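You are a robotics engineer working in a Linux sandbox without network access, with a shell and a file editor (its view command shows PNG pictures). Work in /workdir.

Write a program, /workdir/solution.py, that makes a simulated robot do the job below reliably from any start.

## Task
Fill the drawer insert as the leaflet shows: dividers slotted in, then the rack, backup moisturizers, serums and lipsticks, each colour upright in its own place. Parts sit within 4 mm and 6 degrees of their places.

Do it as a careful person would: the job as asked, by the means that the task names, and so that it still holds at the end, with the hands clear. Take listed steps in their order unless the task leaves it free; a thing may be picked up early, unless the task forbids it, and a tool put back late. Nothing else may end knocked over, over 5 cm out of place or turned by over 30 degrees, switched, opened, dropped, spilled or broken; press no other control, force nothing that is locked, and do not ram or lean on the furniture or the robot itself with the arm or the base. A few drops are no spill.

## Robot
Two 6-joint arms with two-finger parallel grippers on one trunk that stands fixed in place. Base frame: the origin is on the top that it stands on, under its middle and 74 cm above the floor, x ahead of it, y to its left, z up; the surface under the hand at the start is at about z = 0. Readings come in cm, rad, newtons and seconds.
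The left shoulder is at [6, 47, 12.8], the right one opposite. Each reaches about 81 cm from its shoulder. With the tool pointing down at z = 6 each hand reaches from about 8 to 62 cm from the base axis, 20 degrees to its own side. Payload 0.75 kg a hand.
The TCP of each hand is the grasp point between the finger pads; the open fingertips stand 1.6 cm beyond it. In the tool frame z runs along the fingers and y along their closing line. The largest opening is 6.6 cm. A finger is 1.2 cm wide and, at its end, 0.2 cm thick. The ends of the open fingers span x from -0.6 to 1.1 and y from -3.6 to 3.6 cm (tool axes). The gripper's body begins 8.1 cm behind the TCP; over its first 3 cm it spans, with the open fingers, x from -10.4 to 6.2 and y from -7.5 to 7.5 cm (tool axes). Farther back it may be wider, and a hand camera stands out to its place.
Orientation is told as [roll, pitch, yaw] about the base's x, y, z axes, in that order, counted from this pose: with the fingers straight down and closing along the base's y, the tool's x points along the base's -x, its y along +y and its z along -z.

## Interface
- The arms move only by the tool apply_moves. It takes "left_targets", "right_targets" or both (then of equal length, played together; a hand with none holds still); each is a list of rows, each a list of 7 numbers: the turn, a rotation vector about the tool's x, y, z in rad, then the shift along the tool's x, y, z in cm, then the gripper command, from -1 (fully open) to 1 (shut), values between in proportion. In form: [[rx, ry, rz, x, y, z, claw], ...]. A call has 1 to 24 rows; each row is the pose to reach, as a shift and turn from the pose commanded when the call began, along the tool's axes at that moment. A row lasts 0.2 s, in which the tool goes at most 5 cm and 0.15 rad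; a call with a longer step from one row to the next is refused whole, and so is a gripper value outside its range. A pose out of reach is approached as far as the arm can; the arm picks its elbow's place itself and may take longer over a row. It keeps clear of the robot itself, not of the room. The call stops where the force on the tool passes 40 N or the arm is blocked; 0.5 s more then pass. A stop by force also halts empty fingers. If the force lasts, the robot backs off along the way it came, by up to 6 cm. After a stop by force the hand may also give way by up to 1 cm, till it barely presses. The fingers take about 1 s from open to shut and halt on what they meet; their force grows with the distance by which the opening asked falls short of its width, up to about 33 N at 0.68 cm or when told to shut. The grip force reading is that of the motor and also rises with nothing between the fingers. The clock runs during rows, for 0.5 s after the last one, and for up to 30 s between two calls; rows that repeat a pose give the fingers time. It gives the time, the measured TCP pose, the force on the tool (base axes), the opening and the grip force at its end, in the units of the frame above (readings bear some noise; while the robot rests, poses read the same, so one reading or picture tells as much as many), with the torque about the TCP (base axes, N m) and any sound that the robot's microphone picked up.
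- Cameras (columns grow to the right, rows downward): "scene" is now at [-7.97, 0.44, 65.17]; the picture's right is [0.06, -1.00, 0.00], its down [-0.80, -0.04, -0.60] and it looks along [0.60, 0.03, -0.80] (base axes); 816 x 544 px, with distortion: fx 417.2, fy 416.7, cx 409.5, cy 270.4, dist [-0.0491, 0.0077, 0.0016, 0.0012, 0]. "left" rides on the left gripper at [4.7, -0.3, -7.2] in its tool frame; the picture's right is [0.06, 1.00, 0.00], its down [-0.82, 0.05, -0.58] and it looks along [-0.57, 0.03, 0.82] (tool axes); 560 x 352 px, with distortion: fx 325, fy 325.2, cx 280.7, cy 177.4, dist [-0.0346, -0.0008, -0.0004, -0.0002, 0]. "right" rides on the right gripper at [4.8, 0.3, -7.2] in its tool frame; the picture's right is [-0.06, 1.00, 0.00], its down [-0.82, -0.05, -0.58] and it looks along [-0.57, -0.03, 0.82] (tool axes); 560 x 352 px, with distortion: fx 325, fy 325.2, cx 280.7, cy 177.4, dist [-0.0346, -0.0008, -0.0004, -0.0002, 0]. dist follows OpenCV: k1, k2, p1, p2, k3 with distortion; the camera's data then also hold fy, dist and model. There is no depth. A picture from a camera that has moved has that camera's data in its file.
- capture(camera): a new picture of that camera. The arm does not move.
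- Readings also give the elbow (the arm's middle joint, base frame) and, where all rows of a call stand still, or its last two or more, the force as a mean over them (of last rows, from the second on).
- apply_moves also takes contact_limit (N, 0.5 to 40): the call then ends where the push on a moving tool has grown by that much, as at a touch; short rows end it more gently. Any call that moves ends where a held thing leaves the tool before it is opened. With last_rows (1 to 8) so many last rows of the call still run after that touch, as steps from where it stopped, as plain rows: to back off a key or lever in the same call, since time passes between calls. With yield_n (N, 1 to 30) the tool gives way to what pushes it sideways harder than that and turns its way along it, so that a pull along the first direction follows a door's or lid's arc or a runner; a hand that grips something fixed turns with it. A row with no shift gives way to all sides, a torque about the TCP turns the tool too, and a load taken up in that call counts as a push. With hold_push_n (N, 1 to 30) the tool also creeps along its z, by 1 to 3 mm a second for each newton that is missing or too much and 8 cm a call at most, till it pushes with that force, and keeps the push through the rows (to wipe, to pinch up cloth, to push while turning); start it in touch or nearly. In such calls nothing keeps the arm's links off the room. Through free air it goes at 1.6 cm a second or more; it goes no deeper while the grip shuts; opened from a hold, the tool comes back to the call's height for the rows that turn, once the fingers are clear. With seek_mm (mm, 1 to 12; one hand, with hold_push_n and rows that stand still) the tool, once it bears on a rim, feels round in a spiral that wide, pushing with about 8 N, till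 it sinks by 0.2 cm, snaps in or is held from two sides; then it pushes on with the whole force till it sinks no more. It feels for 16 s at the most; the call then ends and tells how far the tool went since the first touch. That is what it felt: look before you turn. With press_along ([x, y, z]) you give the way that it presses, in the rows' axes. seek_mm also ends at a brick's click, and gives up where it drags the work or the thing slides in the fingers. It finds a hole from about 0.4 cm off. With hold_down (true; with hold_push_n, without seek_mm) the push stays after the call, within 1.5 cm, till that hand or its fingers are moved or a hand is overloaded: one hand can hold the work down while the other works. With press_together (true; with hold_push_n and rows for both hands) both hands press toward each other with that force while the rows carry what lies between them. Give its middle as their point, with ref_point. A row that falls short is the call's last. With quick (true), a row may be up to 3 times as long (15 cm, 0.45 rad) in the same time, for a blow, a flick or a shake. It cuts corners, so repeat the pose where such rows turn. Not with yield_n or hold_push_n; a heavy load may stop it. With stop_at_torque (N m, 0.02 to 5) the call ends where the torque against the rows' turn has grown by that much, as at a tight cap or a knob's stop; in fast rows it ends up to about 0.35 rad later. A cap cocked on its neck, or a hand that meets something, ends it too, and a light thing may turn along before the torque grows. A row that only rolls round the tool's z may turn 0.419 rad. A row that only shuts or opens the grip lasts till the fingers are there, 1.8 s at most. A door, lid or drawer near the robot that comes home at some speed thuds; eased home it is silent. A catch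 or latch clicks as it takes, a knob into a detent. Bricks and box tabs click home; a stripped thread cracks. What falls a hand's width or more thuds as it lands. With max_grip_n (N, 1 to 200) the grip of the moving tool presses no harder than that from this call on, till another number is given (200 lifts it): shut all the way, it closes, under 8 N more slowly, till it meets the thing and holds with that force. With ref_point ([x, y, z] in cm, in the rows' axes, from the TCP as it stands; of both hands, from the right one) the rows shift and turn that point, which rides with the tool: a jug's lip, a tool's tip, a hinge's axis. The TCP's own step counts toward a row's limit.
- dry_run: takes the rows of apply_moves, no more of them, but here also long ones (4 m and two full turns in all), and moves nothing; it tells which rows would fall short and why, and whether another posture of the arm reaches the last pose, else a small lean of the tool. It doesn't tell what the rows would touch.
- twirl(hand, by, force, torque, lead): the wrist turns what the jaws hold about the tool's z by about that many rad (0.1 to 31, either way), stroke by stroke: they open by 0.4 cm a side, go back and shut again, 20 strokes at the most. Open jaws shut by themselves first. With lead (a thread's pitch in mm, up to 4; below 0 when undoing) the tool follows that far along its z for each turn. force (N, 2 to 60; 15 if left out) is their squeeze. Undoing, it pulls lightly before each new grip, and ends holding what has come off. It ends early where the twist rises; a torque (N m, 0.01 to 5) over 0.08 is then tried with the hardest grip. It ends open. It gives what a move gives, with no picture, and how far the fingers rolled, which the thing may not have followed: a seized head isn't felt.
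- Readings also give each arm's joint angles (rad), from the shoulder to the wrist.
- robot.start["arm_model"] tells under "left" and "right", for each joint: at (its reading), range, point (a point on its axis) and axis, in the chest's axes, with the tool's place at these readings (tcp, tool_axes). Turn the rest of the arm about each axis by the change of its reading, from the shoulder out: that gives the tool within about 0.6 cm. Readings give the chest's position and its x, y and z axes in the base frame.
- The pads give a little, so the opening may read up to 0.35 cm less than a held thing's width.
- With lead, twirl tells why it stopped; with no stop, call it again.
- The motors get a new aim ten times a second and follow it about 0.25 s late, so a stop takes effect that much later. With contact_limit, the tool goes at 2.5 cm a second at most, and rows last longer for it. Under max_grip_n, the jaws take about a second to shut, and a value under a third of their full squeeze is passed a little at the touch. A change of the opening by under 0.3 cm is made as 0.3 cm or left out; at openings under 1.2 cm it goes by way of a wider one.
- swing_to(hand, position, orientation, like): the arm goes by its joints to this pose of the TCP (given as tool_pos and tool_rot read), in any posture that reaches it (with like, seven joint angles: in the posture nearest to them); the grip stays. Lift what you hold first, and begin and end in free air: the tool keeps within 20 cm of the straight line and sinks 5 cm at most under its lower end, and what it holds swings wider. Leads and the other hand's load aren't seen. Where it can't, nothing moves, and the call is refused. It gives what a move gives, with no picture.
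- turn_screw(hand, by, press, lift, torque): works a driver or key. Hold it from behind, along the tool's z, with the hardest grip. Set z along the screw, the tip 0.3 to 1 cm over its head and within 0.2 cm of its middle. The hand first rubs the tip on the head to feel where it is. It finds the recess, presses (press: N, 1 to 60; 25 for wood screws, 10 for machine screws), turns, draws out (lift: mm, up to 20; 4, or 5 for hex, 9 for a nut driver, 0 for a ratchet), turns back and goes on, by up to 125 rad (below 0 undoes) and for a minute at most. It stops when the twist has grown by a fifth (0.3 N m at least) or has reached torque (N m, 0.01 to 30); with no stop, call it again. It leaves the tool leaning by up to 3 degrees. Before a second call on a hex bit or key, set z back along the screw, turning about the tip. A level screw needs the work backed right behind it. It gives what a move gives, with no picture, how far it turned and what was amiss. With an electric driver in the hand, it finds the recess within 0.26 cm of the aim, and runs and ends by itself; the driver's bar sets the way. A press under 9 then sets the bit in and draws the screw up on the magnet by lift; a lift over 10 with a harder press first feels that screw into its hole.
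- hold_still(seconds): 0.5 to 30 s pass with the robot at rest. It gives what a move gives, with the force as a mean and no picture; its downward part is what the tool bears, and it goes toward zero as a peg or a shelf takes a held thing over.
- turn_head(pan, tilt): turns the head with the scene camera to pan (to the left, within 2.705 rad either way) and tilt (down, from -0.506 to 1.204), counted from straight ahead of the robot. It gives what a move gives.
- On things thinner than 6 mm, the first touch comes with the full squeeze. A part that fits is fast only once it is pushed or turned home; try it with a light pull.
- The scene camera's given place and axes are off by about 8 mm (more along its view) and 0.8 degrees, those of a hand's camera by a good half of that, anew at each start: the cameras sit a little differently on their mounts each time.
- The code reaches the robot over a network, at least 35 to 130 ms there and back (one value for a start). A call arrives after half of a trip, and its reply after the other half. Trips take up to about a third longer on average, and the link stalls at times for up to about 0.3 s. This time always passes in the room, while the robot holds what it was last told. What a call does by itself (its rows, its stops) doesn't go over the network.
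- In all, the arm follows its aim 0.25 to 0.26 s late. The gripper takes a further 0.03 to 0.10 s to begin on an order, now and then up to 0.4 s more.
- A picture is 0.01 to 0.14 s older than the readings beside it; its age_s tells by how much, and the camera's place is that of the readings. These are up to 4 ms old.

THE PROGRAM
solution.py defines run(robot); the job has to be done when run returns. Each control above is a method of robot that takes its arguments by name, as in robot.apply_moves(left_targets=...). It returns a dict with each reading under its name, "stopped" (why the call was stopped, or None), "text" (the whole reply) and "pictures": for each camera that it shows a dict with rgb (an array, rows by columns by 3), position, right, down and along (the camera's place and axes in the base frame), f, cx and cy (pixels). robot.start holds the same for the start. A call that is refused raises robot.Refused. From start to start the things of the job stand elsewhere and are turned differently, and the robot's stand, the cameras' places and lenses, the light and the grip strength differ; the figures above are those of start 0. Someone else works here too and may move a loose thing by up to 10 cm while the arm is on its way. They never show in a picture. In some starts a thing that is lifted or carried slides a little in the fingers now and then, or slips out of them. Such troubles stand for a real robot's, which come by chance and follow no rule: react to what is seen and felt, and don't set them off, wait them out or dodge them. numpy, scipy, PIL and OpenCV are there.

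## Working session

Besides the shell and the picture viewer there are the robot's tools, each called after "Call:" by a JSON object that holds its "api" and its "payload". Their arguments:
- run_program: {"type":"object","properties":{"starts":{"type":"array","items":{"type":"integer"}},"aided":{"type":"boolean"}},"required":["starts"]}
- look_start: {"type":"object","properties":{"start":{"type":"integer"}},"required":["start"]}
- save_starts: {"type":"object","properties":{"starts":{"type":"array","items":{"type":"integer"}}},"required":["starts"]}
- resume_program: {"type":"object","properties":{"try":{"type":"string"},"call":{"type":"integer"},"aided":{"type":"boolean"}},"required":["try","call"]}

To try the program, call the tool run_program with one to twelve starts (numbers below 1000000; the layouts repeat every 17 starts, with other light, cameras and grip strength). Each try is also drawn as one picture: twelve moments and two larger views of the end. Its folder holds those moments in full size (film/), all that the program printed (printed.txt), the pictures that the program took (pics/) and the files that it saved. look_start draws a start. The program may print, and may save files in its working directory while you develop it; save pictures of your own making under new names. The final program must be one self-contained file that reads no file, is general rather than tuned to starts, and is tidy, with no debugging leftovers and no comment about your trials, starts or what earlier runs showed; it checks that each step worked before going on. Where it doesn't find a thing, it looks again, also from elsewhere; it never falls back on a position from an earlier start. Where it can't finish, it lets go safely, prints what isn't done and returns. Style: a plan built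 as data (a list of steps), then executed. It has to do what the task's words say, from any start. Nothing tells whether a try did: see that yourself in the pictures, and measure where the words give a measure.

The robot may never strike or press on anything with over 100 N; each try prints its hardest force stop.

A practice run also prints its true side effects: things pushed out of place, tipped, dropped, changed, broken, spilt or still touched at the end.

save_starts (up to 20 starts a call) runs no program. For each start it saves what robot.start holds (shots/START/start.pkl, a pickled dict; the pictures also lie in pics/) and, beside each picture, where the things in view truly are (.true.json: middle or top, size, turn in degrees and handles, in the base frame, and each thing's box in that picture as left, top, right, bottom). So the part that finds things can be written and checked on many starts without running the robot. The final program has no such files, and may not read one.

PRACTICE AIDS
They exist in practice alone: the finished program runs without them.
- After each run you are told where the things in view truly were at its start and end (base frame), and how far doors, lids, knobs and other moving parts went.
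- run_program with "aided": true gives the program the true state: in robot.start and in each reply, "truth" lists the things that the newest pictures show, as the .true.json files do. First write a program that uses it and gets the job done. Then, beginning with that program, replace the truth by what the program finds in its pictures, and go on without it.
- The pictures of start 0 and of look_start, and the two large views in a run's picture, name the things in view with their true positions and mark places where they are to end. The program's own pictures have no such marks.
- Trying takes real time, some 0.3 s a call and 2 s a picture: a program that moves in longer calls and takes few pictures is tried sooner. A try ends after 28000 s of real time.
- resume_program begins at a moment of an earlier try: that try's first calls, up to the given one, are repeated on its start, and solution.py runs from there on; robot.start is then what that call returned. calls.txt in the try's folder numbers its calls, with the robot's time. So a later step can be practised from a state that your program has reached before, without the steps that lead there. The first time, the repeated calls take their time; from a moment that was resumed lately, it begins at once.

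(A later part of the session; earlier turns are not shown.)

```bash
cd /workdir && cat src/l_b_skills.py src/m_plan.py dev/x_all.py dev/debug.py
```

```text
# ----------------------------------------------------------------------------
# Picking up and setting down
# ----------------------------------------------------------------------------

HOVER, BRINK = 5.0, 2.4


def stray(points, T, goal):
    """How far points of a thing are from where they are at the goal: across at most, and each in height."""
    miss = apply(T, points) - apply(goal, points)
    return np.linalg.norm(miss[:, :2], axis=1).max(), miss[:, 2]


def settle(arm, tool, points, bound, learns=(0.8, 0.5, 0.4, 0.3, 0.3)):
    """Brings the tool to a pose, again and again until these points of it are within a bound. Tells if it had to move."""
    for count, learn in enumerate(learns):
        across, heights = stray(points, arm.tool.T, tool)
        note('SETTLE', across, np.abs(heights).max(), (1000 * arm.sag).round())  #DBG
        if across < bound * (1 + 0.1 * count) and np.abs(heights).max() < 0.15 + bound:
            break
        arm.approach(tool, learn)
    return count > 0


def check_before_grasp(world, arm, thing, doubt):
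    """Raises Trouble unless the thing, and all else, is about where it is believed to be."""
    views = world.look(arm.side, 'scene')
    guesses = [(thing.T, doubt), (thing.T, spread((0.5, 0.5, 0.1), min(0.1, 0.5 / thing.shape.radius)))]
    thing.doubted = world.weigh(views, thing, nearby(world, thing), guesses) < 1.2 * LEAST_SUPPORT
    report(world, 'hover', thing)  #DBG
    world.review(views[1:])


def grips(arm, thing):
    """Whether the fingers are as far apart as the thing is wide."""
    return max(0.15, GRIPS[thing.kind].width - 0.45) < arm.gap < GRIPS[thing.kind].width + 0.15


def pick(world, move, thing):
    arm, grip, tips = move.arm, GRIPS[thing.kind], TIP[None, :3, 3]
    thing.put(move.start)
    q = arm.solve(thing.T @ move.grasp)
    rise = max(HOVER, TALLEST - apply(thing.T @ move.grasp, tips)[0, 2])
    try:
        travel(world, arm, raised(arm, q, rise), [raised(arm, q, HOVER), q + RUN_UP, q])
        check_before_grasp(world, arm, thing, STIRRED)
        if Planner(world, thing).crowding(thing.T @ move.grasp) == np.inf:
            raise Trouble(f'there is no room to grasp the {thing.name} so')
        arm.set_gap(grip.opening)
        settle(arm, shifted(thing.T @ move.grasp, BRINK * UP), tips, 0.15)
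        check_before_grasp(world, arm, thing, 0.1 * STIRRED)
        settle(arm, shifted(thing.T @ move.grasp, BRINK * UP), tips, 0.2)
        arm.follow(arm.line(thing.T @ move.grasp, 0.6))
    except OutOfReach:
        world.barred.append((arm, thing.T @ move.grasp))
        raise
    note('REACHED', offset(arm.tool.T, thing.T @ move.grasp))  #DBG
    arm.set_gap(0.0)
    note('GRIPPED', thing.name, arm.gap, offset(arm.tool.T, thing.T @ move.grasp))  #DBG
    if not grips(arm, thing):
        thing.doubted = True
        arm.set_gap(grip.opening)
        raise Trouble(f'the fingers missed the {thing.name}')
    take_hold(world, arm, thing, move.grasp)
    arm.lift(LIFT)


def take_hold(world, arm, thing, grasp):
    """The fingers have drawn the thing into their middle and turned it square to them."""
    thing.attach(arm.tool)
    arm.load = thing
    spot = apply(inverse(thing.local), TIP[:3, 3]) * [1.0, 0.0, 1.0]
    thing.loosen(spread((0.04, 0.3, 0.04), (0.05, 0.01, 0.05)))
    square = offset(pose(R=grasp[:3, :3].T), thing.local)
    J = np.zeros((3, len(world.beliefs.cov)))
    J[:, thing.slot] = lever(thing.local[:3, :3] @ spot)[[1, 3, 5]]
    world.beliefs.observe(J, np.array([-apply(thing.local, spot)[1], square[3], square[5]]), np.diag([0.04, 0.012, 0.008]) ** 2)


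def slips(thing):
    """Guesses of how a held thing may have slid down, and swung about the line between the fingers."""
    tool = thing.parent.T
    pivot = apply(tool, TIP[:3, 3])
    return [(pose(pivot - fall * UP, rot_exp(swing * tool[:3, 1])) @ shifted(thing.T, -pivot), 0.5 * SLIPPED)
            for fall, swing in product((0.4, 1.2), (-0.25, 0.0, 0.25))]


# Heights over the entry: where a thing is lined up, and how far it is pressed to find the mouth.
POISE, PRESS = 0.5, -0.7
SEARCH = [(0.0, 0.0)] * 2 + [(0.0, 0.1), (0.0, -0.1), (0.12, 0.0), (-0.12, 0.0)]
# How well a thing is lined up, and how widely it is wriggled on its way in.
Fitting = namedtuple('Fitting', 'bound wriggle')
FITTINGS = {'long divider': Fitting(0.08, 0.1), 'short divider': Fitting(0.07, 0.15), 'rack': Fitting(0.08, 0.1),
            'lipstick': Fitting(0.1, 0.08), 'jar': Fitting(0.12, 0.0), 'serum': Fitting(0.12, 0.0)}


class Placing:
    """Sets the thing that an arm holds into a place."""

    def __init__(self, world, arm, place):
        self.world, self.arm, self.place, self.thing = world, arm, place, arm.load
        self.grip, self.fitting = GRIPS[self.thing.kind], FITTINGS[self.thing.kind] if place.entry else Fitting(0.4, 0.0)

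    def tool(self, height, aside=(0.0, 0.0)):
        """The tool's pose with the thing so high over the entry."""
        return self.place.at(self.place.entry + height) @ pose((*aside, 0.0)) @ inverse(self.thing.local)

    def views(self):
        return self.world.look(self.arm.side, self.world.other(self.arm).side, 'scene')

    def look(self, doubt, touched=False):
        """Returns how high the thing's corners are above their seat."""
        world, thing, base = self.world, self.thing, self.place.base
        if not grips(self.arm, thing):
            raise Trouble(f'the {thing.name} is no longer in the fingers')
        if touched and self.place.entry:
            base.loosen(STIRRED)
        views, others = self.views(), nearby(world, thing)
        world.weigh(views, thing, others, [(thing.T, doubt), (thing.T, SLIPPED)])
        if any(len(each) >= 20 and each.mean() < 1.2 * LEAST_SUPPORT for each in (world.support([view], thing) for view in views[:2])):
            world.weigh(views, thing, others, [(thing.T, doubt)] + slips(thing))
        report(world, 'down' if touched else 'above', thing, base, self.place.seat)  #DBG
        if self.place.entry and world.support(views, base).mean() < 0.8 * LEAST_SUPPORT:
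            base.doubted = True
            raise Trouble(f'the {base.name} is not where it was')
        return stray(corners(thing), thing.T, self.place.at(0.0))[1]

    def check_room(self):
        """Raises Trouble if the thing sits so in the fingers that the hand can't set it in."""
        tools = [self.tool(POISE), self.tool(self.grip.drop - self.place.entry)]
        if not (all(reachable(self.world, self.arm, self.arm.solve(T), 0.02) for T in tools)
                and Obstacles(self.world).clearance(apply(tools[1], hand_skin(self.arm.gap))) > 0.08):
            raise Trouble(f'the {self.thing.name} has shifted too far in the fingers')

    def slide(self, tool, wriggle):
        self.arm.follow(self.arm.wriggle(tool, wriggle) if wriggle else self.arm.line(tool, 0.4))
        note('DOWN', offset(self.arm.tool.T, tool), self.arm.force)  #DBG
        return self.look(9 * SLID, True).max()

    def line_up(self, aside):
        self.check_room()
        points = apply(self.thing.local, corners(self.thing))
        if settle(self.arm, self.tool(POISE, aside), points, self.fitting.bound) and self.place.entry:
            self.look(0.3 * SLID)
            settle(self.arm, self.tool(POISE, aside), points, self.fitting.bound, (0.3,) * 5)

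    def enter(self, aside):
        """One try at getting it in. Tells whether it is down on its seat."""
        entry, drop, wriggle = self.place.entry, self.grip.drop, self.fitting.wriggle
        self.line_up(aside)
        if entry and self.slide(self.tool(PRESS, aside), wriggle) > entry - 0.35:
            return False
        return any(self.slide(self.tool(drop - entry - 0.05), share * wriggle) < drop + 0.35 for share in (0.6, 1.0))

    def carry(self):
        arm, above = self.arm, self.arm.solve(self.tool(1.6))
        corridor = [raised(arm, above, 3.0), above, arm.solve(self.tool(-self.place.entry))]
        travel(self.world, arm, above, corridor)
        if self.place.entry:
            Lookout(self.world, arm, self.tool(0.0), self.place.base).take_post(corridor, 0.5 * self.fitting.bound)
        self.look(SLID)

    def let_go(self):
        world, arm, thing = self.world, self.arm, self.thing
        arm.set_gap(self.grip.opening)
        arm.load = None
        thing.attach(self.place.base)
        arm.lift(LIFT + 1.0)
        arm.set_gap(FULL_GAP)
        seated = pose(np.r_[thing.T[:2, 3], self.place.at(0.0)[2, 3]], self.place.at(0.0)[:3, :3])
        guesses = [(seated, spread((0.15, 0.15, 0.08), 0.01)), (thing.T, spread(0.3, min(0.08, 0.3 / thing.shape.radius)))]
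        thing.doubted = world.weigh(self.views(), thing, nearby(world, thing), guesses) < LEAST_SUPPORT
        report(world, 'left', thing, self.place.base, self.place.seat)  #DBG
        if thing.doubted:
            raise Trouble(f'the {thing.name} did not stay as it was put')

    def run(self):
        self.carry()
        for aside in SEARCH:
            if self.enter(aside):
                return self.let_go()
            note('AGAIN')  #DBG
            self.check_room()
            self.arm.follow(self.arm.line(self.tool(1.2), 0.8))
            self.look(4 * SLID, True)
        raise Trouble(f'the {self.thing.name} does not go in')


def transfer(world, thing, move):
    pick(world, move, thing)
    Placing(world, move.arm, move.place).run()


SHOVE, SHOVE_START = 2.6, 2.0


def shove_insert(world, thing):
    """Draws the insert away from a thing, with the fingers against the inside of the opposite wall."""
    insert, planner = world.insert, Planner(world, thing)
    beside = apply(inverse(insert.T), thing.middle)[:2]
    axis = int(np.argmax(np.abs(beside) - OUTER))
    way, along = -np.sign(beside[axis]) * np.eye(3)[axis], np.eye(3)[1 - axis]
    push = unit(insert.T[:3, :3] @ way * [1, 1, 0])
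    choices = []
    for arm, aside, lean in product(world.arms.values(), (0.0, 3.0, -3.0), LEANS):
        spot = apply(insert.T, way * (INNER[axis] - SHOVE_START) + aside * along + (FLOOR + 1.2) * UP)
        tool = outward(arm, spot, lean) @ pose(-TIP[:3, 3])
        end = shifted(tool, (SHOVE_START + SHOVE - 0.7) * push)
        choices.append((abs(aside) + planner.strain(arm, tool) + planner.strain(arm, end) + planner.crowding(tool), arm, tool, end))
    cost, arm, tool, end = min(choices, key=lambda choice: choice[0])
    if cost == np.inf:
        raise Trouble('neither hand can move the insert')
    travel(world, arm, raised(arm, arm.solve(tool), HOVER), [arm.solve(tool), arm.solve(end)])
    arm.set_gap(0.0)
    arm.follow(arm.line(tool, 0.6))
    insert.doubted = True
    arm.follow(arm.line(end, 0.3))
    arm.follow(arm.line(shifted(end, -push), 0.5))
    insert.put(pose(np.r_[(insert.T[:3, 3] + SHOVE * push)[:2], MAT_HEIGHT], rot_z(heading(insert.T[:3, 0]))))
    insert.loosen(spread((0.4, 0.4, 0.05), (0.003, 0.003, 0.03)))
# ----------------------------------------------------------------------------
# Getting out of trouble
# ----------------------------------------------------------------------------


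def back_off(world, arm):
    """Takes a hand straight up from the work, and notes if it has lost what it held."""
    if arm.load is not None and not grips(arm, arm.load):
        arm.load.attach(None)
        arm.load.doubted, arm.load = True, None
    if moving_points(arm, arm.q)[:, 2].min() < TALLEST - 3.0:
        arm.follow([raised(arm, arm.q, LIFT * share) for share in eased(6)])
    if arm.load is None and arm.claw > -1.0:
        arm.set_gap(FULL_GAP)


def set_down(world, arm):
    """Puts what a hand holds into the place for a stop that suits its grasp best."""
    planner = Planner(world, arm.load)
    for group in stops(world, arm.load):
        move = cheapest(planner.move(None, place) for place in group)
        if move.arm:
            return Placing(world, arm, move.place).run()
    raise Trouble(f'there is no place to set the {arm.load.name} down')


def recover(world):
    """Gets both hands clear and empty, and looks again for all that is in doubt."""
    for arm in world.arms.values():
        back_off(world, arm)
    for thing in world.things.values():
        if thing.doubted:
            search(world, thing)
    for arm in world.arms.values():
        if arm.load is not None:
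            set_down(world, arm)


def make_room(world, thing, place):
    """Takes away the neighbour that is most in the way of grasping a thing."""
    others = [t for t in world.resting([thing]) if norm(t.middle - thing.middle) < 16.0 and not t.placed and not KINDS[t.kind].turns]
    move = Planner(world, thing, others).first_move(place)
    if move.arm:
        hand = cKDTree(apply(move.start @ move.grasp, hand_skin(GRIPS[thing.kind].opening)))
        for other in sorted(others, key=lambda t: hand.query(apply(t.T, t.shape.skin(0.6)))[0].min()):
            planner = Planner(world, other)
            for group in stops(world, other, thing.middle):
                away = cheapest(planner.move(other.T, stop) for stop in group)
                if away.arm:
                    return transfer(world, other, away)
    outside = np.any(np.abs(apply(inverse(world.insert.T), thing.middle)[:2]) > OUTER)
    if outside and Planner(world, thing, [world.insert]).first_move(place).arm:
        return shove_insert(world, thing)
    raise Trouble(f'neither hand can get at the {thing.name}')


# ----------------------------------------------------------------------------
# The job
# ----------------------------------------------------------------------------

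# A step puts one of the parts whose names begin with part into a place. Later steps can't do without a needed one.
Step = namedtuple('Step', 'part place needed')
MOVES_PER_STEP = 9


def make_plan(world):
    plan = [Step('long divider', in_insert(world, x, 0.0, ACROSS), True) for x in LONG_ROWS]
    plan += [Step('short divider', in_insert(world, SHORT_ROW, y), True) for y in SHORT_GROOVES]
    plan += [Step('rack', in_insert(world, RACK_ROW, 0.0, ACROSS), True)]
    for colours, kind, row in ((JARS, 'jar', JAR_ROW), (SERUMS, 'serum', SERUM_ROW)):
        plan += [Step(f'{colour} {kind}', in_insert(world, row, y), False) for colour, y in zip(colours, CELLS)][::-1]
    return plan + [Step(f'{colour} lipstick', in_rack(world, 2 - k), False) for k, colour in enumerate(LIPSTICKS)]


def sits(thing, place):
    """Whether a thing is in a place, with a margin on what the job allows."""
    seat = place.at(0.0)
    turn = min(norm(offset(T, seat)[3:]) for T in like_poses(thing, thing.T)) if KINDS[thing.kind].turns else angle_between(thing.T[:3, 2], seat[:3, 2])
    return norm(thing.middle - apply(seat, thing.shape.middle)) < 0.32 and turn < 0.08


def parts_for(world, step):
    return [thing for thing in world.things.values() if thing.name.startswith(step.part) and not thing.placed]


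def is_done(world, step):
    """A part that is seen to sit in the step's place counts as placed, and from then on rides with its base."""
    for thing in parts_for(world, step):
        if thing in world.resting() and not thing.doubted and sits(thing, step.place):
            thing.placed = step.place
            thing.attach(step.place.base)
            thing.put(min(like_poses(thing, thing.T), key=lambda T: norm(offset(T, step.place.at(0.0)))))
    return any(thing.placed is step.place for thing in world.things.values())


def advance(world, step):
    """Makes the next move for a step."""
    parts = parts_for(world, step)
    if not any(thing.found for thing in parts):
        search(world, parts[0])
    moves = [(Planner(world, thing).first_move(step.place), thing) for thing in parts if thing.found]
    if not moves:
        raise Trouble(f'no {step.part} is to be seen')
    move, thing = min(moves, key=lambda pair: pair[0].cost)
    if move.arm:
        transfer(world, thing, move)
    else:
        make_room(world, thing, step.place)


def do_step(world, step):
    """Tells whether the step got done."""
    for _ in range(MOVES_PER_STEP):
        if is_done(world, step):
            break
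        checkpoint(world, step.part)  #DBG
        try:
            recover(world)
            if not is_done(world, step):
                advance(world, step)
        except Trouble as trouble:
            print(f'{step.part}: {trouble}')
            note('TROUBLE', trouble)  #DBG
    return is_done(world, step)
def run(robot):
    world=World(robot)
    if _RESUME: revive(world,_RESUME[0])
    else: survey(world);print('missing',[t.name for t in world.things.values() if not t.found])
    plan=make_plan(world)
    for step in plan: is_done(world,step)
    for step in plan:
        if not do_step(world,step) and step.needed: break
    checkpoint(world,'end')
    for arm in world.arms.values():
        if not arm.load: rest(world,arm)
    print('not placed',[t.name for t in world.things.values() if t.kind in GRIPS and not t.placed])
import pickle as _pickle, time as _time
_LOG=[None];_REC=[None];_RESUME=[]
def note(*a):
    if _LOG[0] is None: _LOG[0]=open('notes.txt','w')
    with np.printoptions(precision=3,suppress=True,linewidth=250):
        print(f'[{_REC[0].n}]',*[round(float(x),3) if isinstance(x,float) else x for x in a if not(isinstance(x,str) and '_tool_pos' in x)],file=_LOG[0],flush=True)
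_TRUE_NAMES={'insert':'drawer insert','jar':'backup moisturizer','serum':'face serum','rack':'lipstick rack'}
def true_of(thing):
    c=[t for t in _REC[0].truth if t['name']==_TRUE_NAMES.get(thing.kind,thing.kind)]
    t=min(c,key=lambda t:norm(t['centre']-thing.middle),default=None)
    return t if t and norm(t['centre']-thing.middle)<2.5 else None
def report(world,label,thing,base=None,seat=None):
    out=[]
    if base is not None:
        d=offset(inverse(base.T)@thing.T,seat);out+=['off seat',d[:3].round(2),np.degrees(d[3:]).round(1),'sd',np.sqrt(np.diag(world.beliefs.doubt(thing,base)))[:3].round(2)]
    t,i=true_of(thing),true_of(world.insert)
    if t and i:
        out+=['belief-truth',(thing.middle-world.insert.middle-np.array(t['centre'])+i['centre']).round(2),'true',t['centre'],t['yaw'],t['tilt'],'insert',i['centre'],i['yaw']]
    note('REPORT',label,thing.name,*out)
def snapshot(world):
    F=world.beliefs.frames;ix=lambda f:None if f is None else F.index(f)
    return dict(cov=world.beliefs.cov.copy(),frames=[(ix(f.parent),f.local) for f in F],shots=[ix(f) for f in world.shots],
        things={n:{k:v for k,v in vars(t).items() if k not in('beliefs','parent','shape','local','slot','placed')} for n,t in world.things.items()},
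        arms={s:(a.q,a.sag,a.aim,a.claw,a.gap,ix(a.load),None) for s,a in world.arms.items()},room=world.room,unexplored=world.unexplored,random=_pickle.dumps(world.random))
def revive(world,s):
    F=world.beliefs.frames;fr=lambda i:None if i is None else F[i]
    world.beliefs.cov=s['cov'].copy()
    for f,(p,l) in zip(F,s['frames']): f.parent,f.local=fr(p),l
    world.shots=[F[i] for i in s['shots']]
    for n,v in s['things'].items(): vars(world.things[n]).update(v,placed=None)
    for k,a in world.arms.items(): a.joints.q,a.sag,a.aim,a.claw,a.gap,l,_=s['arms'][k];a.load=fr(l)
    world.room,world.unexplored,world.random=s['room'],s['unexplored'],_pickle.loads(s['random'])
def checkpoint(world,label):
    note('CHECKPOINT',label,'cpu',_time.process_time())
    if _REC[0].f: _pickle.dump(snapshot(world),open(f'ck_{_REC[0].n}.pkl','wb'))
class Recorder:
    def __init__(s,robot):
        s.r=robot;s.Refused=robot.Refused;s.start=robot.start;s.f=open('replies.pkl','wb');s.n=0;s.truth=[]
        if not _RESUME: s.keep('start',{},robot.start)
        else:
            for c in _RESUME[1]: _pickle.dump(c,s.f)
            s.n=len(_RESUME[1])-1;s.start=dict(_RESUME[1][0][2])
            s.start['pictures']={c:dict(p,rgb=np.zeros((544,816,3) if c=='scene' else (352,560,3),np.uint8)) for c,p in s.start['pictures'].items()}
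    def keep(s,name,kw,reply):
        r=dict(reply);r['pictures']={c:{k:v for k,v in p.items() if k!='rgb'} for c,p in (reply.get('pictures') or {}).items()}
        if r.get('truth') and 'scene' in r['pictures']: s.truth=r['truth']['things'] if isinstance(r['truth'],dict) else r['truth']
        _pickle.dump((name,kw,r),s.f);s.f.flush()
    def __getattr__(s,name):
        def call(**kw):
            s.n+=1
            try: reply=getattr(s.r,name)(**kw)
            except s.Refused as e:
                s.keep(name,kw,dict(refused=str(e)));raise
            s.keep(name,kw,reply);return reply
        return call
_run=run
def run(robot):
    _REC[0]=Recorder(robot)
    _run(_REC[0])
```

```bash
cd /workdir && cat src/a_geometry.py src/b_parts.py src/b_r_things.py src/c_beliefs.py src/f_hand.py
```

```text
from collections import namedtuple
from functools import cache
from itertools import islice, product

import cv2
import numpy as np
from scipy.spatial import cKDTree
from scipy.spatial.transform import Rotation

# ----------------------------------------------------------------------------
# Poses (4 x 4 matrices, cm and rad)
# ----------------------------------------------------------------------------

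UP = np.array([0.0, 0.0, 1.0])
TOOL_DOWN = np.diag([-1.0, 1.0, -1.0])


def rot_x(a):
    c, s = np.cos(a), np.sin(a)
    return np.array([[1.0, 0, 0], [0, c, -s], [0, s, c]])


def rot_y(a):
    c, s = np.cos(a), np.sin(a)
    return np.array([[c, 0, s], [0, 1.0, 0], [-s, 0, c]])


def rot_z(a):
    c, s = np.cos(a), np.sin(a)
    return np.array([[c, -s, 0], [s, c, 0], [0, 0, 1.0]])


def rot_exp(w):
    return cv2.Rodrigues(np.array(w, float))[0]


def rot_log(R):
    return Rotation.from_matrix(R).as_rotvec()


def pose(p=(0, 0, 0), R=None):
    T = np.eye(4)
    T[:3, 3] = p
    if R is not None:
        T[:3, :3] = R
    return T


def inverse(T):
    return pose(-T[:3, :3].T @ T[:3, 3], T[:3, :3].T)


def squared(T):
    """The pose with its axes made square to each other."""
    u, _, vt = np.linalg.svd(T[:3, :3])
    return pose(T[:3, 3], u @ vt)


def apply(T, points):
    return np.asarray(points, float) @ T[:3, :3].T + T[:3, 3]


def shifted(T, d):
    return pose(T[:3, 3] + d, T[:3, :3])


def nudged(T, d):
    """T shifted by d[:3] and turned about its origin by d[3:], both in the outer axes."""
    return pose(T[:3, 3] + d[:3], rot_exp(d[3:]) @ T[:3, :3])


def offset(T, base):
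    """The nudge that takes base to T."""
    return np.r_[T[:3, 3] - base[:3, 3], rot_log(T[:3, :3] @ base[:3, :3].T)]


def lever(r):
    """Carries a nudge over to a point that lies r from the first one."""
    M = np.eye(6)
    M[:3, 3:] = [[0, r[2], -r[1]], [-r[2], 0, r[0]], [r[1], -r[0], 0]]
    return M


def unit(v):
    v = np.asarray(v, float)
    return v / np.maximum(np.linalg.norm(v, axis=-1, keepdims=True), 1e-12)


def norm(v):
    return float(np.linalg.norm(v))


def wrap(a):
    return (a + np.pi) % (2 * np.pi) - np.pi


def heading(v):
    return float(np.arctan2(v[1], v[0]))


def angle_between(a, b):
    return float(np.arccos(np.clip(unit(a) @ unit(b), -1, 1)))


def turn_onto(a, b):
    """The shortest rotation that takes direction a to direction b."""
    axis = np.cross(a, b)
    if norm(axis) < 1e-9:
        axis = np.cross(a, [0.6, 0.8, 0.1])
    return rot_exp(unit(axis) * angle_between(a, b))


def spread(shift, turn):
    """A covariance of a nudge from its standard deviations."""
    return np.diag(np.r_[np.ones(3) * shift, np.ones(3) * turn] ** 2)


# Every part has its origin under its middle. The insert's x points to its back wall.
PAINT = 0.004
RIM, FLOOR = 3.7, 0.8
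OUTER, INNER = (10.3, 14.9), (9.42, 14.0)
GROOVE_DEPTH, GROOVE_HALF = 0.41, 0.237
LONG_GROOVES, SHORT_GROOVES = (2.755, -3.24), (7.1, 0.0, -7.1)
DIVIDER_HALF, DIVIDER_HEIGHT, NOTCH_HALF = 0.21, 2.8, 0.26
LONG_HALF, SHORT_HALF, SHORT_NOTCHES = 14.33, 7.05, (-5.9, 0.1)
RACK_HALF, RACK_HEIGHT, HOLE_PITCH, HOLE_FLOOR = (13.8, 2.32), 4.1, 5.2, 1.4
MAT_HALF, MAT_HEIGHT = (16.3, 43.7), 0.9
HOLDER_HEIGHT, SLOT_HALF = 0.93, 0.3

Holder = namedtuple('Holder', 'holds length slots bars half')
HOLDERS = {'long holder': Holder('long divider', LONG_HALF, (1.72, -1.72), 10.6, 3.45),
           'short holder': Holder('short divider', SHORT_HALF, (3.5, 0.0, -3.5), 4.47, 5.25)}


def insert_shape():
    (X, Y), (x, y), tall, deep = OUTER, INNER, (0.07, RIM), (FLOOR, RIM + PAINT)
    solids = [block('wood', (-x, x), (-y, y), (0.07, FLOOR)), block('label', (-X - 0.03, -X), (-4.82, 4.82), (0.87, 2.96))]
    for s in (1, -1):
        solids += [block('wood', (s * x, s * X), (-Y, Y), tall), block('wood', (-X, X), (s * y, s * Y), tall)]
        solids += [block('groove', (g - GROOVE_HALF, g + GROOVE_HALF), (s * (y - PAINT), s * (y + GROOVE_DEPTH)), deep)
                   for g in LONG_GROOVES]
    solids += [block('groove', (x - PAINT, x + GROOVE_DEPTH), (g - GROOVE_HALF, g + GROOVE_HALF), deep) for g in SHORT_GROOVES]
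    return Shape(*solids)


def divider_shape(half, notches, notches_up):
    halves = [(0.0, DIVIDER_HEIGHT / 2), (DIVIDER_HEIGHT / 2, DIVIDER_HEIGHT)]
    whole, notched = halves if notches_up else halves[::-1]
    ends = [-half] + [x + s * NOTCH_HALF for x in sorted(notches) for s in (-1, 1)] + [half]
    across = (-DIVIDER_HALF, DIVIDER_HALF)
    return Shape(block('divider', (-half, half), across, whole),
                 *[block('divider', span, across, notched) for span in zip(ends[::2], ends[1::2])])


def rack_shape():
    (x, y), z = RACK_HALF, RACK_HEIGHT
    return Shape(block('rack', (-x, x), (-y, y), (0.0, z)),
                 *[cone('hole', (z - 0.05, z + 0.05), 1.2, x=k * HOLE_PITCH) for k in range(-2, 3)])


def jar_shape(paint):
    return Shape(cone(paint, (0.15, 3.0), 2.66), cone(paint, (3.0, 4.7), 2.7), cone(paint, (4.7, 4.8), 2.7, 2.6))


def serum_shape(paint):
    return Shape(cone(paint, (0.07, 5.1), 1.79), cone(paint, (5.1, 5.8), 1.79, 1.02), cone('steel', (5.8, 7.05), 1.02),
                 cone('rubber', (7.05, 8.45), 0.57), cone('rubber', (8.45, 9.0), 0.57, 0.35))


def lipstick_shape(paint):
    return Shape(cone(paint, (0.0, 2.72), 0.89), cone('gold', (2.72, 3.27), 0.92), cone(paint, (3.27, 7.43), 0.92))


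def holder_shape(holder, filled=False):
    ends = [-holder.half] + [y + s * SLOT_HALF for y in sorted(holder.slots) for s in (-1, 1)] + [holder.half]
    bars = [block('holder', (x - 0.8, x + 0.8), span, (0.0, HOLDER_HEIGHT))
            for x in (holder.bars, -holder.bars) for span in zip(ends[::2], ends[1::2])]
    dividers = [block('divider', (-holder.length, holder.length), (y - DIVIDER_HALF, y + DIVIDER_HALF), (0.0, DIVIDER_HEIGHT))
                for y in holder.slots]
    return Shape(*bars, *dividers * filled)


def mat_shape():
    x, y = MAT_HALF
    return Shape(block('mat', (-x, x), (-y, y), (MAT_HEIGHT - 0.1, MAT_HEIGHT)))


# The work place, from the middle of the mat: the table, the leaflet and the bin behind it, and a wall to the left.
TABLE = Shape(block('table', (-41.0, 37.0), (-60.5, 57.5), (-3.0, 0.0)))
FURNITURE = [Shape(block('unknown', (17.1, 39.0), (6.5, 53.5), (0.0, 28.0), (30.0, 39.0))),
             Shape(block('unknown', (20.6, 42.0), (-63.5, -25.5), (0.0, 13.0), (17.6, 44.0), (-65.5, -21.5)))]
WALL = 58.0
WORK_AREA = np.array([[-3.0, -70.0], [64.0, 66.0]])

# The camera's stand and the feet of the arms.
FEET = [Shape(cone('stand', (0.0, 1.5), 5.6), block('stand', (-3.0, 3.5), (-3.2, 3.2), (1.5, 45.0), (-14.0, -8.0)))]
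FEET += [Shape(cone('robot', (0.0, 1.2), 11.2, x=6.0, y=y), cone('robot', (1.2, 16.0), 6.3, x=6.0, y=y),
               block('robot', (-13.0, 0.0), (y - 5.5, y + 5.5), (0.0, 9.0))) for y in (47.0, -47.0)]
# A stance is a way to rest on a level surface: the turn from upright, and the origin's height.
Stance = namedtuple('Stance', 'R lift')
UPRIGHT = Stance(np.eye(3), 0.0)


def lying(radius):
    return Stance(rot_y(np.pi / 2), radius)


def flat(half):
    return [Stance(rot_x(s * np.pi / 2), half) for s in (1, -1)]


# build makes the shape from a name; turns counts the yaws that look alike (0 for round things).
Kind = namedtuple('Kind', 'build stances turns')
KINDS = {
    'mat': Kind(lambda name: mat_shape(), [UPRIGHT], 2),
    'insert': Kind(lambda name: insert_shape(), [UPRIGHT], 1),
    'rack': Kind(lambda name: rack_shape(), [UPRIGHT], 2),
    'long divider': Kind(lambda name: divider_shape(LONG_HALF, SHORT_GROOVES, True), [UPRIGHT], 2),
    'short divider': Kind(lambda name: divider_shape(SHORT_HALF, SHORT_NOTCHES, False), [UPRIGHT], 1),
    'long holder': Kind(lambda name: holder_shape(HOLDERS[name]), [UPRIGHT], 2),
    'short holder': Kind(lambda name: holder_shape(HOLDERS[name]), [UPRIGHT], 2),
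    'jar': Kind(jar_shape, [UPRIGHT, lying(2.7)], 0),
    'serum': Kind(serum_shape, [UPRIGHT, lying(1.79)], 0),
    'lipstick': Kind(lipstick_shape, [UPRIGHT, lying(0.92)], 0),
}

# The leaflet's colours, from left to right.
JARS = ('white', 'blue', 'pink', 'green')
SERUMS = ('brown', 'black', 'yellow', 'teal')
LIPSTICKS = ('red', 'pink', 'orange', 'purple', 'black')

# The names and kinds of all things, large ones first.
INVENTORY = ([(kind, kind) for kind in ('mat', 'insert', 'rack')]
             + [(f'{c} jar', 'jar') for c in JARS]
             + [(kind, kind) for kind in HOLDERS] + [(f'long divider {k}', 'long divider') for k in (1, 2)]
             + [(f'short divider {k}', 'short divider') for k in (1, 2, 3)]
             + [(f'{c} serum', 'serum') for c in SERUMS] + [(f'{c} lipstick', 'lipstick') for c in LIPSTICKS])
# ----------------------------------------------------------------------------
# Uncertain frames: arms, cameras and things share one covariance
# ----------------------------------------------------------------------------


class Beliefs:
    def __init__(self):
        self.frames, self.cov = [], np.zeros((0, 0))

    def enrol(self, frame):
        self.frames.append(frame)
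        self.cov = np.pad(self.cov, (0, 6))
        return slice(len(self.cov) - 6, len(self.cov))

    def correct(self, change):
        for frame in self.frames:
            if change[frame.slot].any():
                frame.correct(change[frame.slot])

    def observe(self, J, miss, noise):
        """Takes in that J times the change of the states is miss, give or take noise (a covariance)."""
        gain = self.cov @ J.T @ np.linalg.inv(J @ self.cov @ J.T + noise)
        self.cov = self.cov - gain @ J @ self.cov
        self.cov = (self.cov + self.cov.T) / 2
        self.correct(gain @ miss)

    def save(self):
        return self.cov.copy(), [(frame.parent, frame.local) for frame in self.frames]

    def restore(self, saved):
        self.cov = saved[0].copy()
        for frame, (parent, local) in zip(self.frames, saved[1]):
            frame.parent, frame.local = parent, local

    def doubt(self, frame, base=None):
        """The covariance of a frame's pose, in the base axes, as seen from another frame."""
        J = frame.jacobian()
        if base is not None:
            J = J - lever(frame.T[:3, 3] - base.T[:3, 3]) @ base.jacobian()
        return J @ self.cov @ J.T


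class Frame:
    """A pose relative to a parent frame. Its state is a nudge in the parent's axes."""

    def __init__(self, beliefs, parent=None, local=None, doubt=None, shape=None):
        self.beliefs, self.parent, self.shape = beliefs, parent, shape
        self.local = pose() if local is None else local
        self.slot = beliefs.enrol(self)
        if doubt is not None:
            self.loosen(doubt)

    @property
    def T(self):
        return self.local if self.parent is None else self.parent.T @ self.local

    def correct(self, change):
        self.local = nudged(self.local, change)

    def _inherited(self, parent):
        if parent is None:
            return np.zeros((6, len(self.beliefs.cov))), np.eye(6)
        T = parent.T
        return lever(self.T[:3, 3] - T[:3, 3]) @ parent.jacobian(), np.kron(np.eye(2), T[:3, :3])

    def jacobian(self):
        """How the frame is nudged in the base axes by the states of all frames."""
        J, axes = self._inherited(self.parent)
        J[:, self.slot] += axes
        return J

    def loosen(self, doubt):
        self.beliefs.cov[self.slot, self.slot] += doubt

    def fade(self, kept, doubt):
        """Keeps only a share of what is known, and draws the rest anew from doubt."""
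        cov = self.beliefs.cov
        cov[self.slot] *= kept
        cov[:, self.slot] *= kept
        self.loosen((1 - kept ** 2) * doubt)

    def reset(self, local, doubt, parent=None):
        self.parent, self.local = parent, local
        self.fade(0.0, doubt)

    def unpin(self, guess, doubt):
        """Takes back a guess of the place on the table. It came from the cameras, so it says nothing about them."""
        self.beliefs.observe(self.jacobian()[:2], (guess - self.T)[:2, 3], -1.03 * doubt[:2, :2])

    def attach(self, parent):
        """From now on the frame rides with this parent, or rests if there is none."""
        inherited, axes = self._inherited(parent)
        change = np.eye(len(self.beliefs.cov))
        change[self.slot] = axes.T @ (self.jacobian() - inherited)
        self.beliefs.cov = change @ self.beliefs.cov @ change.T
        self.local, self.parent = squared(self.T if parent is None else inverse(parent.T) @ self.T), parent


# ----------------------------------------------------------------------------
# The robot's build
# ----------------------------------------------------------------------------

SHOULDERS = {'left': np.array([6.0, 47.0, 12.8]), 'right': np.array([6.0, -47.0, 12.8])}
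UPPER_ARM, FOREARM, WRIST = np.array([5.955, 0.0, 30.0]), 30.0, 19.975
JOINT_LOW = np.array([-3.0, -1.7, 0.45, -2.95, 0.25, -3.0])
JOINT_HIGH = np.array([3.0, 1.17, 3.0, 2.95, 2.12, 3.0])
FULL_GAP = 6.6


def links(side, q):
    """The frames of the upper arm, the forearm and the tool."""
    upper = pose(SHOULDERS[side], rot_z(q[0]) @ rot_y(q[1]))
    fore = upper @ pose(UPPER_ARM, rot_y(q[2]) @ rot_z(q[3]))
    R = rot_y(q[4]) @ rot_z(q[5])
    return upper, fore, fore @ pose(FOREARM * UP + WRIST * R[:, 2], R)


def forward(side, q):
    return links(side, q)[2]


def joint_nudges(side, q):
    """How each joint nudges the tool."""
    upper, fore, tool = links(side, q)
    wrist = apply(fore, FOREARM * UP)
    axes = np.array([UP, upper[:3, 1], upper[:3, 1], fore[:3, 2], fore[:3, 1], tool[:3, 2]])
    pivots = np.array([upper[:3, 3], upper[:3, 3], fore[:3, 3], wrist, wrist, wrist])
    return np.r_[np.cross(axes, tool[:3, 3] - pivots).T, axes.T]


def backward(side, T):
    """The joint angles for a tool pose; the arm is stretched out where it is too far."""
    w = T[:3, 3] - WRIST * T[:3, 2] - SHOULDERS[side]
    upper, crook = norm(UPPER_ARM), np.arctan2(UPPER_ARM[0], UPPER_ARM[2])
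    bend = np.arccos(np.clip((w @ w - upper ** 2 - FOREARM ** 2) / (2 * upper * FOREARM), -1, 1))
    lean = np.arctan2(np.hypot(w[0], w[1]), w[2]) - np.arctan2(FOREARM * np.sin(bend), upper + FOREARM * np.cos(bend))
    M = (rot_z(heading(w)) @ rot_y(lean + bend)).T @ T[:3, :3]
    return np.array([heading(w), lean - crook, bend + crook, heading(M[:, 2]),
                     np.arccos(np.clip(M[2, 2], -1, 1)), np.arctan2(M[2, 1], -M[2, 0])])


def leeway(q):
    """The least distance of a joint from its limit."""
    return float(np.min(np.minimum(q - JOINT_LOW, JOINT_HIGH - q)))


def read_pose(reply, side):
    roll, pitch, yaw = reply[side + '_tool_rot']
    return pose(reply[side + '_tool_pos'], rot_z(yaw) @ rot_y(pitch) @ rot_x(roll) @ TOOL_DOWN)


class Joints(Frame):
    """The end of an arm. Its state is what the joints' readings are off by; its parent is the arm's foot."""

    def __init__(self, foot, side, doubt):
        super().__init__(foot.beliefs, foot, np.zeros(6), doubt)
        self.side, self.q, self._cached = side, np.zeros(6), ((None,) * 3, None)

    def at(self, q):
        return self.parent.T @ shifted(forward(self.side, q + self.local), -SHOULDERS[self.side])

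    def solve(self, T):
        return backward(self.side, shifted(inverse(self.parent.T) @ T, SHOULDERS[self.side])) - self.local

    @property
    def T(self):
        state = self.q, self.local, self.parent.local
        if any(now is not then for now, then in zip(state, self._cached[0])):
            self._cached = state, self.at(self.q)
        return self._cached[1]

    def correct(self, change):
        self.local = self.local + change

    def jacobian(self):
        J = self._inherited(self.parent)[0]
        J[:, self.slot] = joint_nudges(self.side, self.q + self.local)
        return J


# A finger in its own frame, whose origin is the inner middle of its tip; and the rest of the hand.
TIP = pose((0.54, 0.0, 1.55), rot_y(0.037))
FINGERS = {s: Shape(block('robot', (-0.51, 0.51), (0.0, s * 0.06), (0.0, -6.4), (-2.6, 1.965), (s * 0.652, s * 3.19)))
           for s in (1, -1)}
KNUCKLES = {s: Shape(block('robot', (-2.7, 2.2), (s * 0.6, s * 3.0), (-6.0, -7.0), (-3.2, 2.7), (s * 0.7, s * 3.0)),
                     block('robot', (-3.2, 2.7), (s * 0.7, s * 3.0), (-7.0, -8.4)),
                     block('robot', (-2.5, 2.0), (s * 0.7, s * 3.0), (-8.4, -10.0))) for s in (1, -1)}
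PALM = Shape(block('robot', (-3.0, 3.0), (-7.5, 7.5), (-8.1, -11.2)),
             block('robot', (-3.2, 3.2), (-3.2, 3.2), (-11.2, -23.0)),
             block('robot', (4.0, 6.2), (-1.0, 1.0), (-7.4, -9.4)),
             block('robot', (-11.8, -6.2), (-2.6, 2.6), (-9.0, -14.5)))
LIMBS = (Shape(cone('robot', (-3.0, 32.0), 3.6)), Shape(cone('robot', (-3.0, 33.0), 3.4)))
ELBOW = Shape(cone('robot', (-4.0, 12.0), 6.0))


def finger_pose(sign, gap):
    return shifted(TIP, (0, sign * gap / 2, 0))


def arm_parts(side, q, tool, gap):
    """The placed shapes of an arm."""
    upper, fore, _ = links(side, q)
    parts = [Placed(PALM, tool), Placed(LIMBS[0], upper), Placed(LIMBS[1], fore), Placed(ELBOW, fore)]
    return parts + [Placed(shapes[s], tool @ finger_pose(s, gap)) for shapes in (FINGERS, KNUCKLES) for s in (1, -1)]


def hand_skin(gap):
    """Points all over the hand, in the tool's frame."""
    parts = [apply(finger_pose(s, gap), shapes[s].skin(spacing))
             for shapes, spacing in ((FINGERS, 0.45), (KNUCKLES, 1.0)) for s in (1, -1)]
    return np.concatenate(parts + [PALM.skin(1.2)])
```

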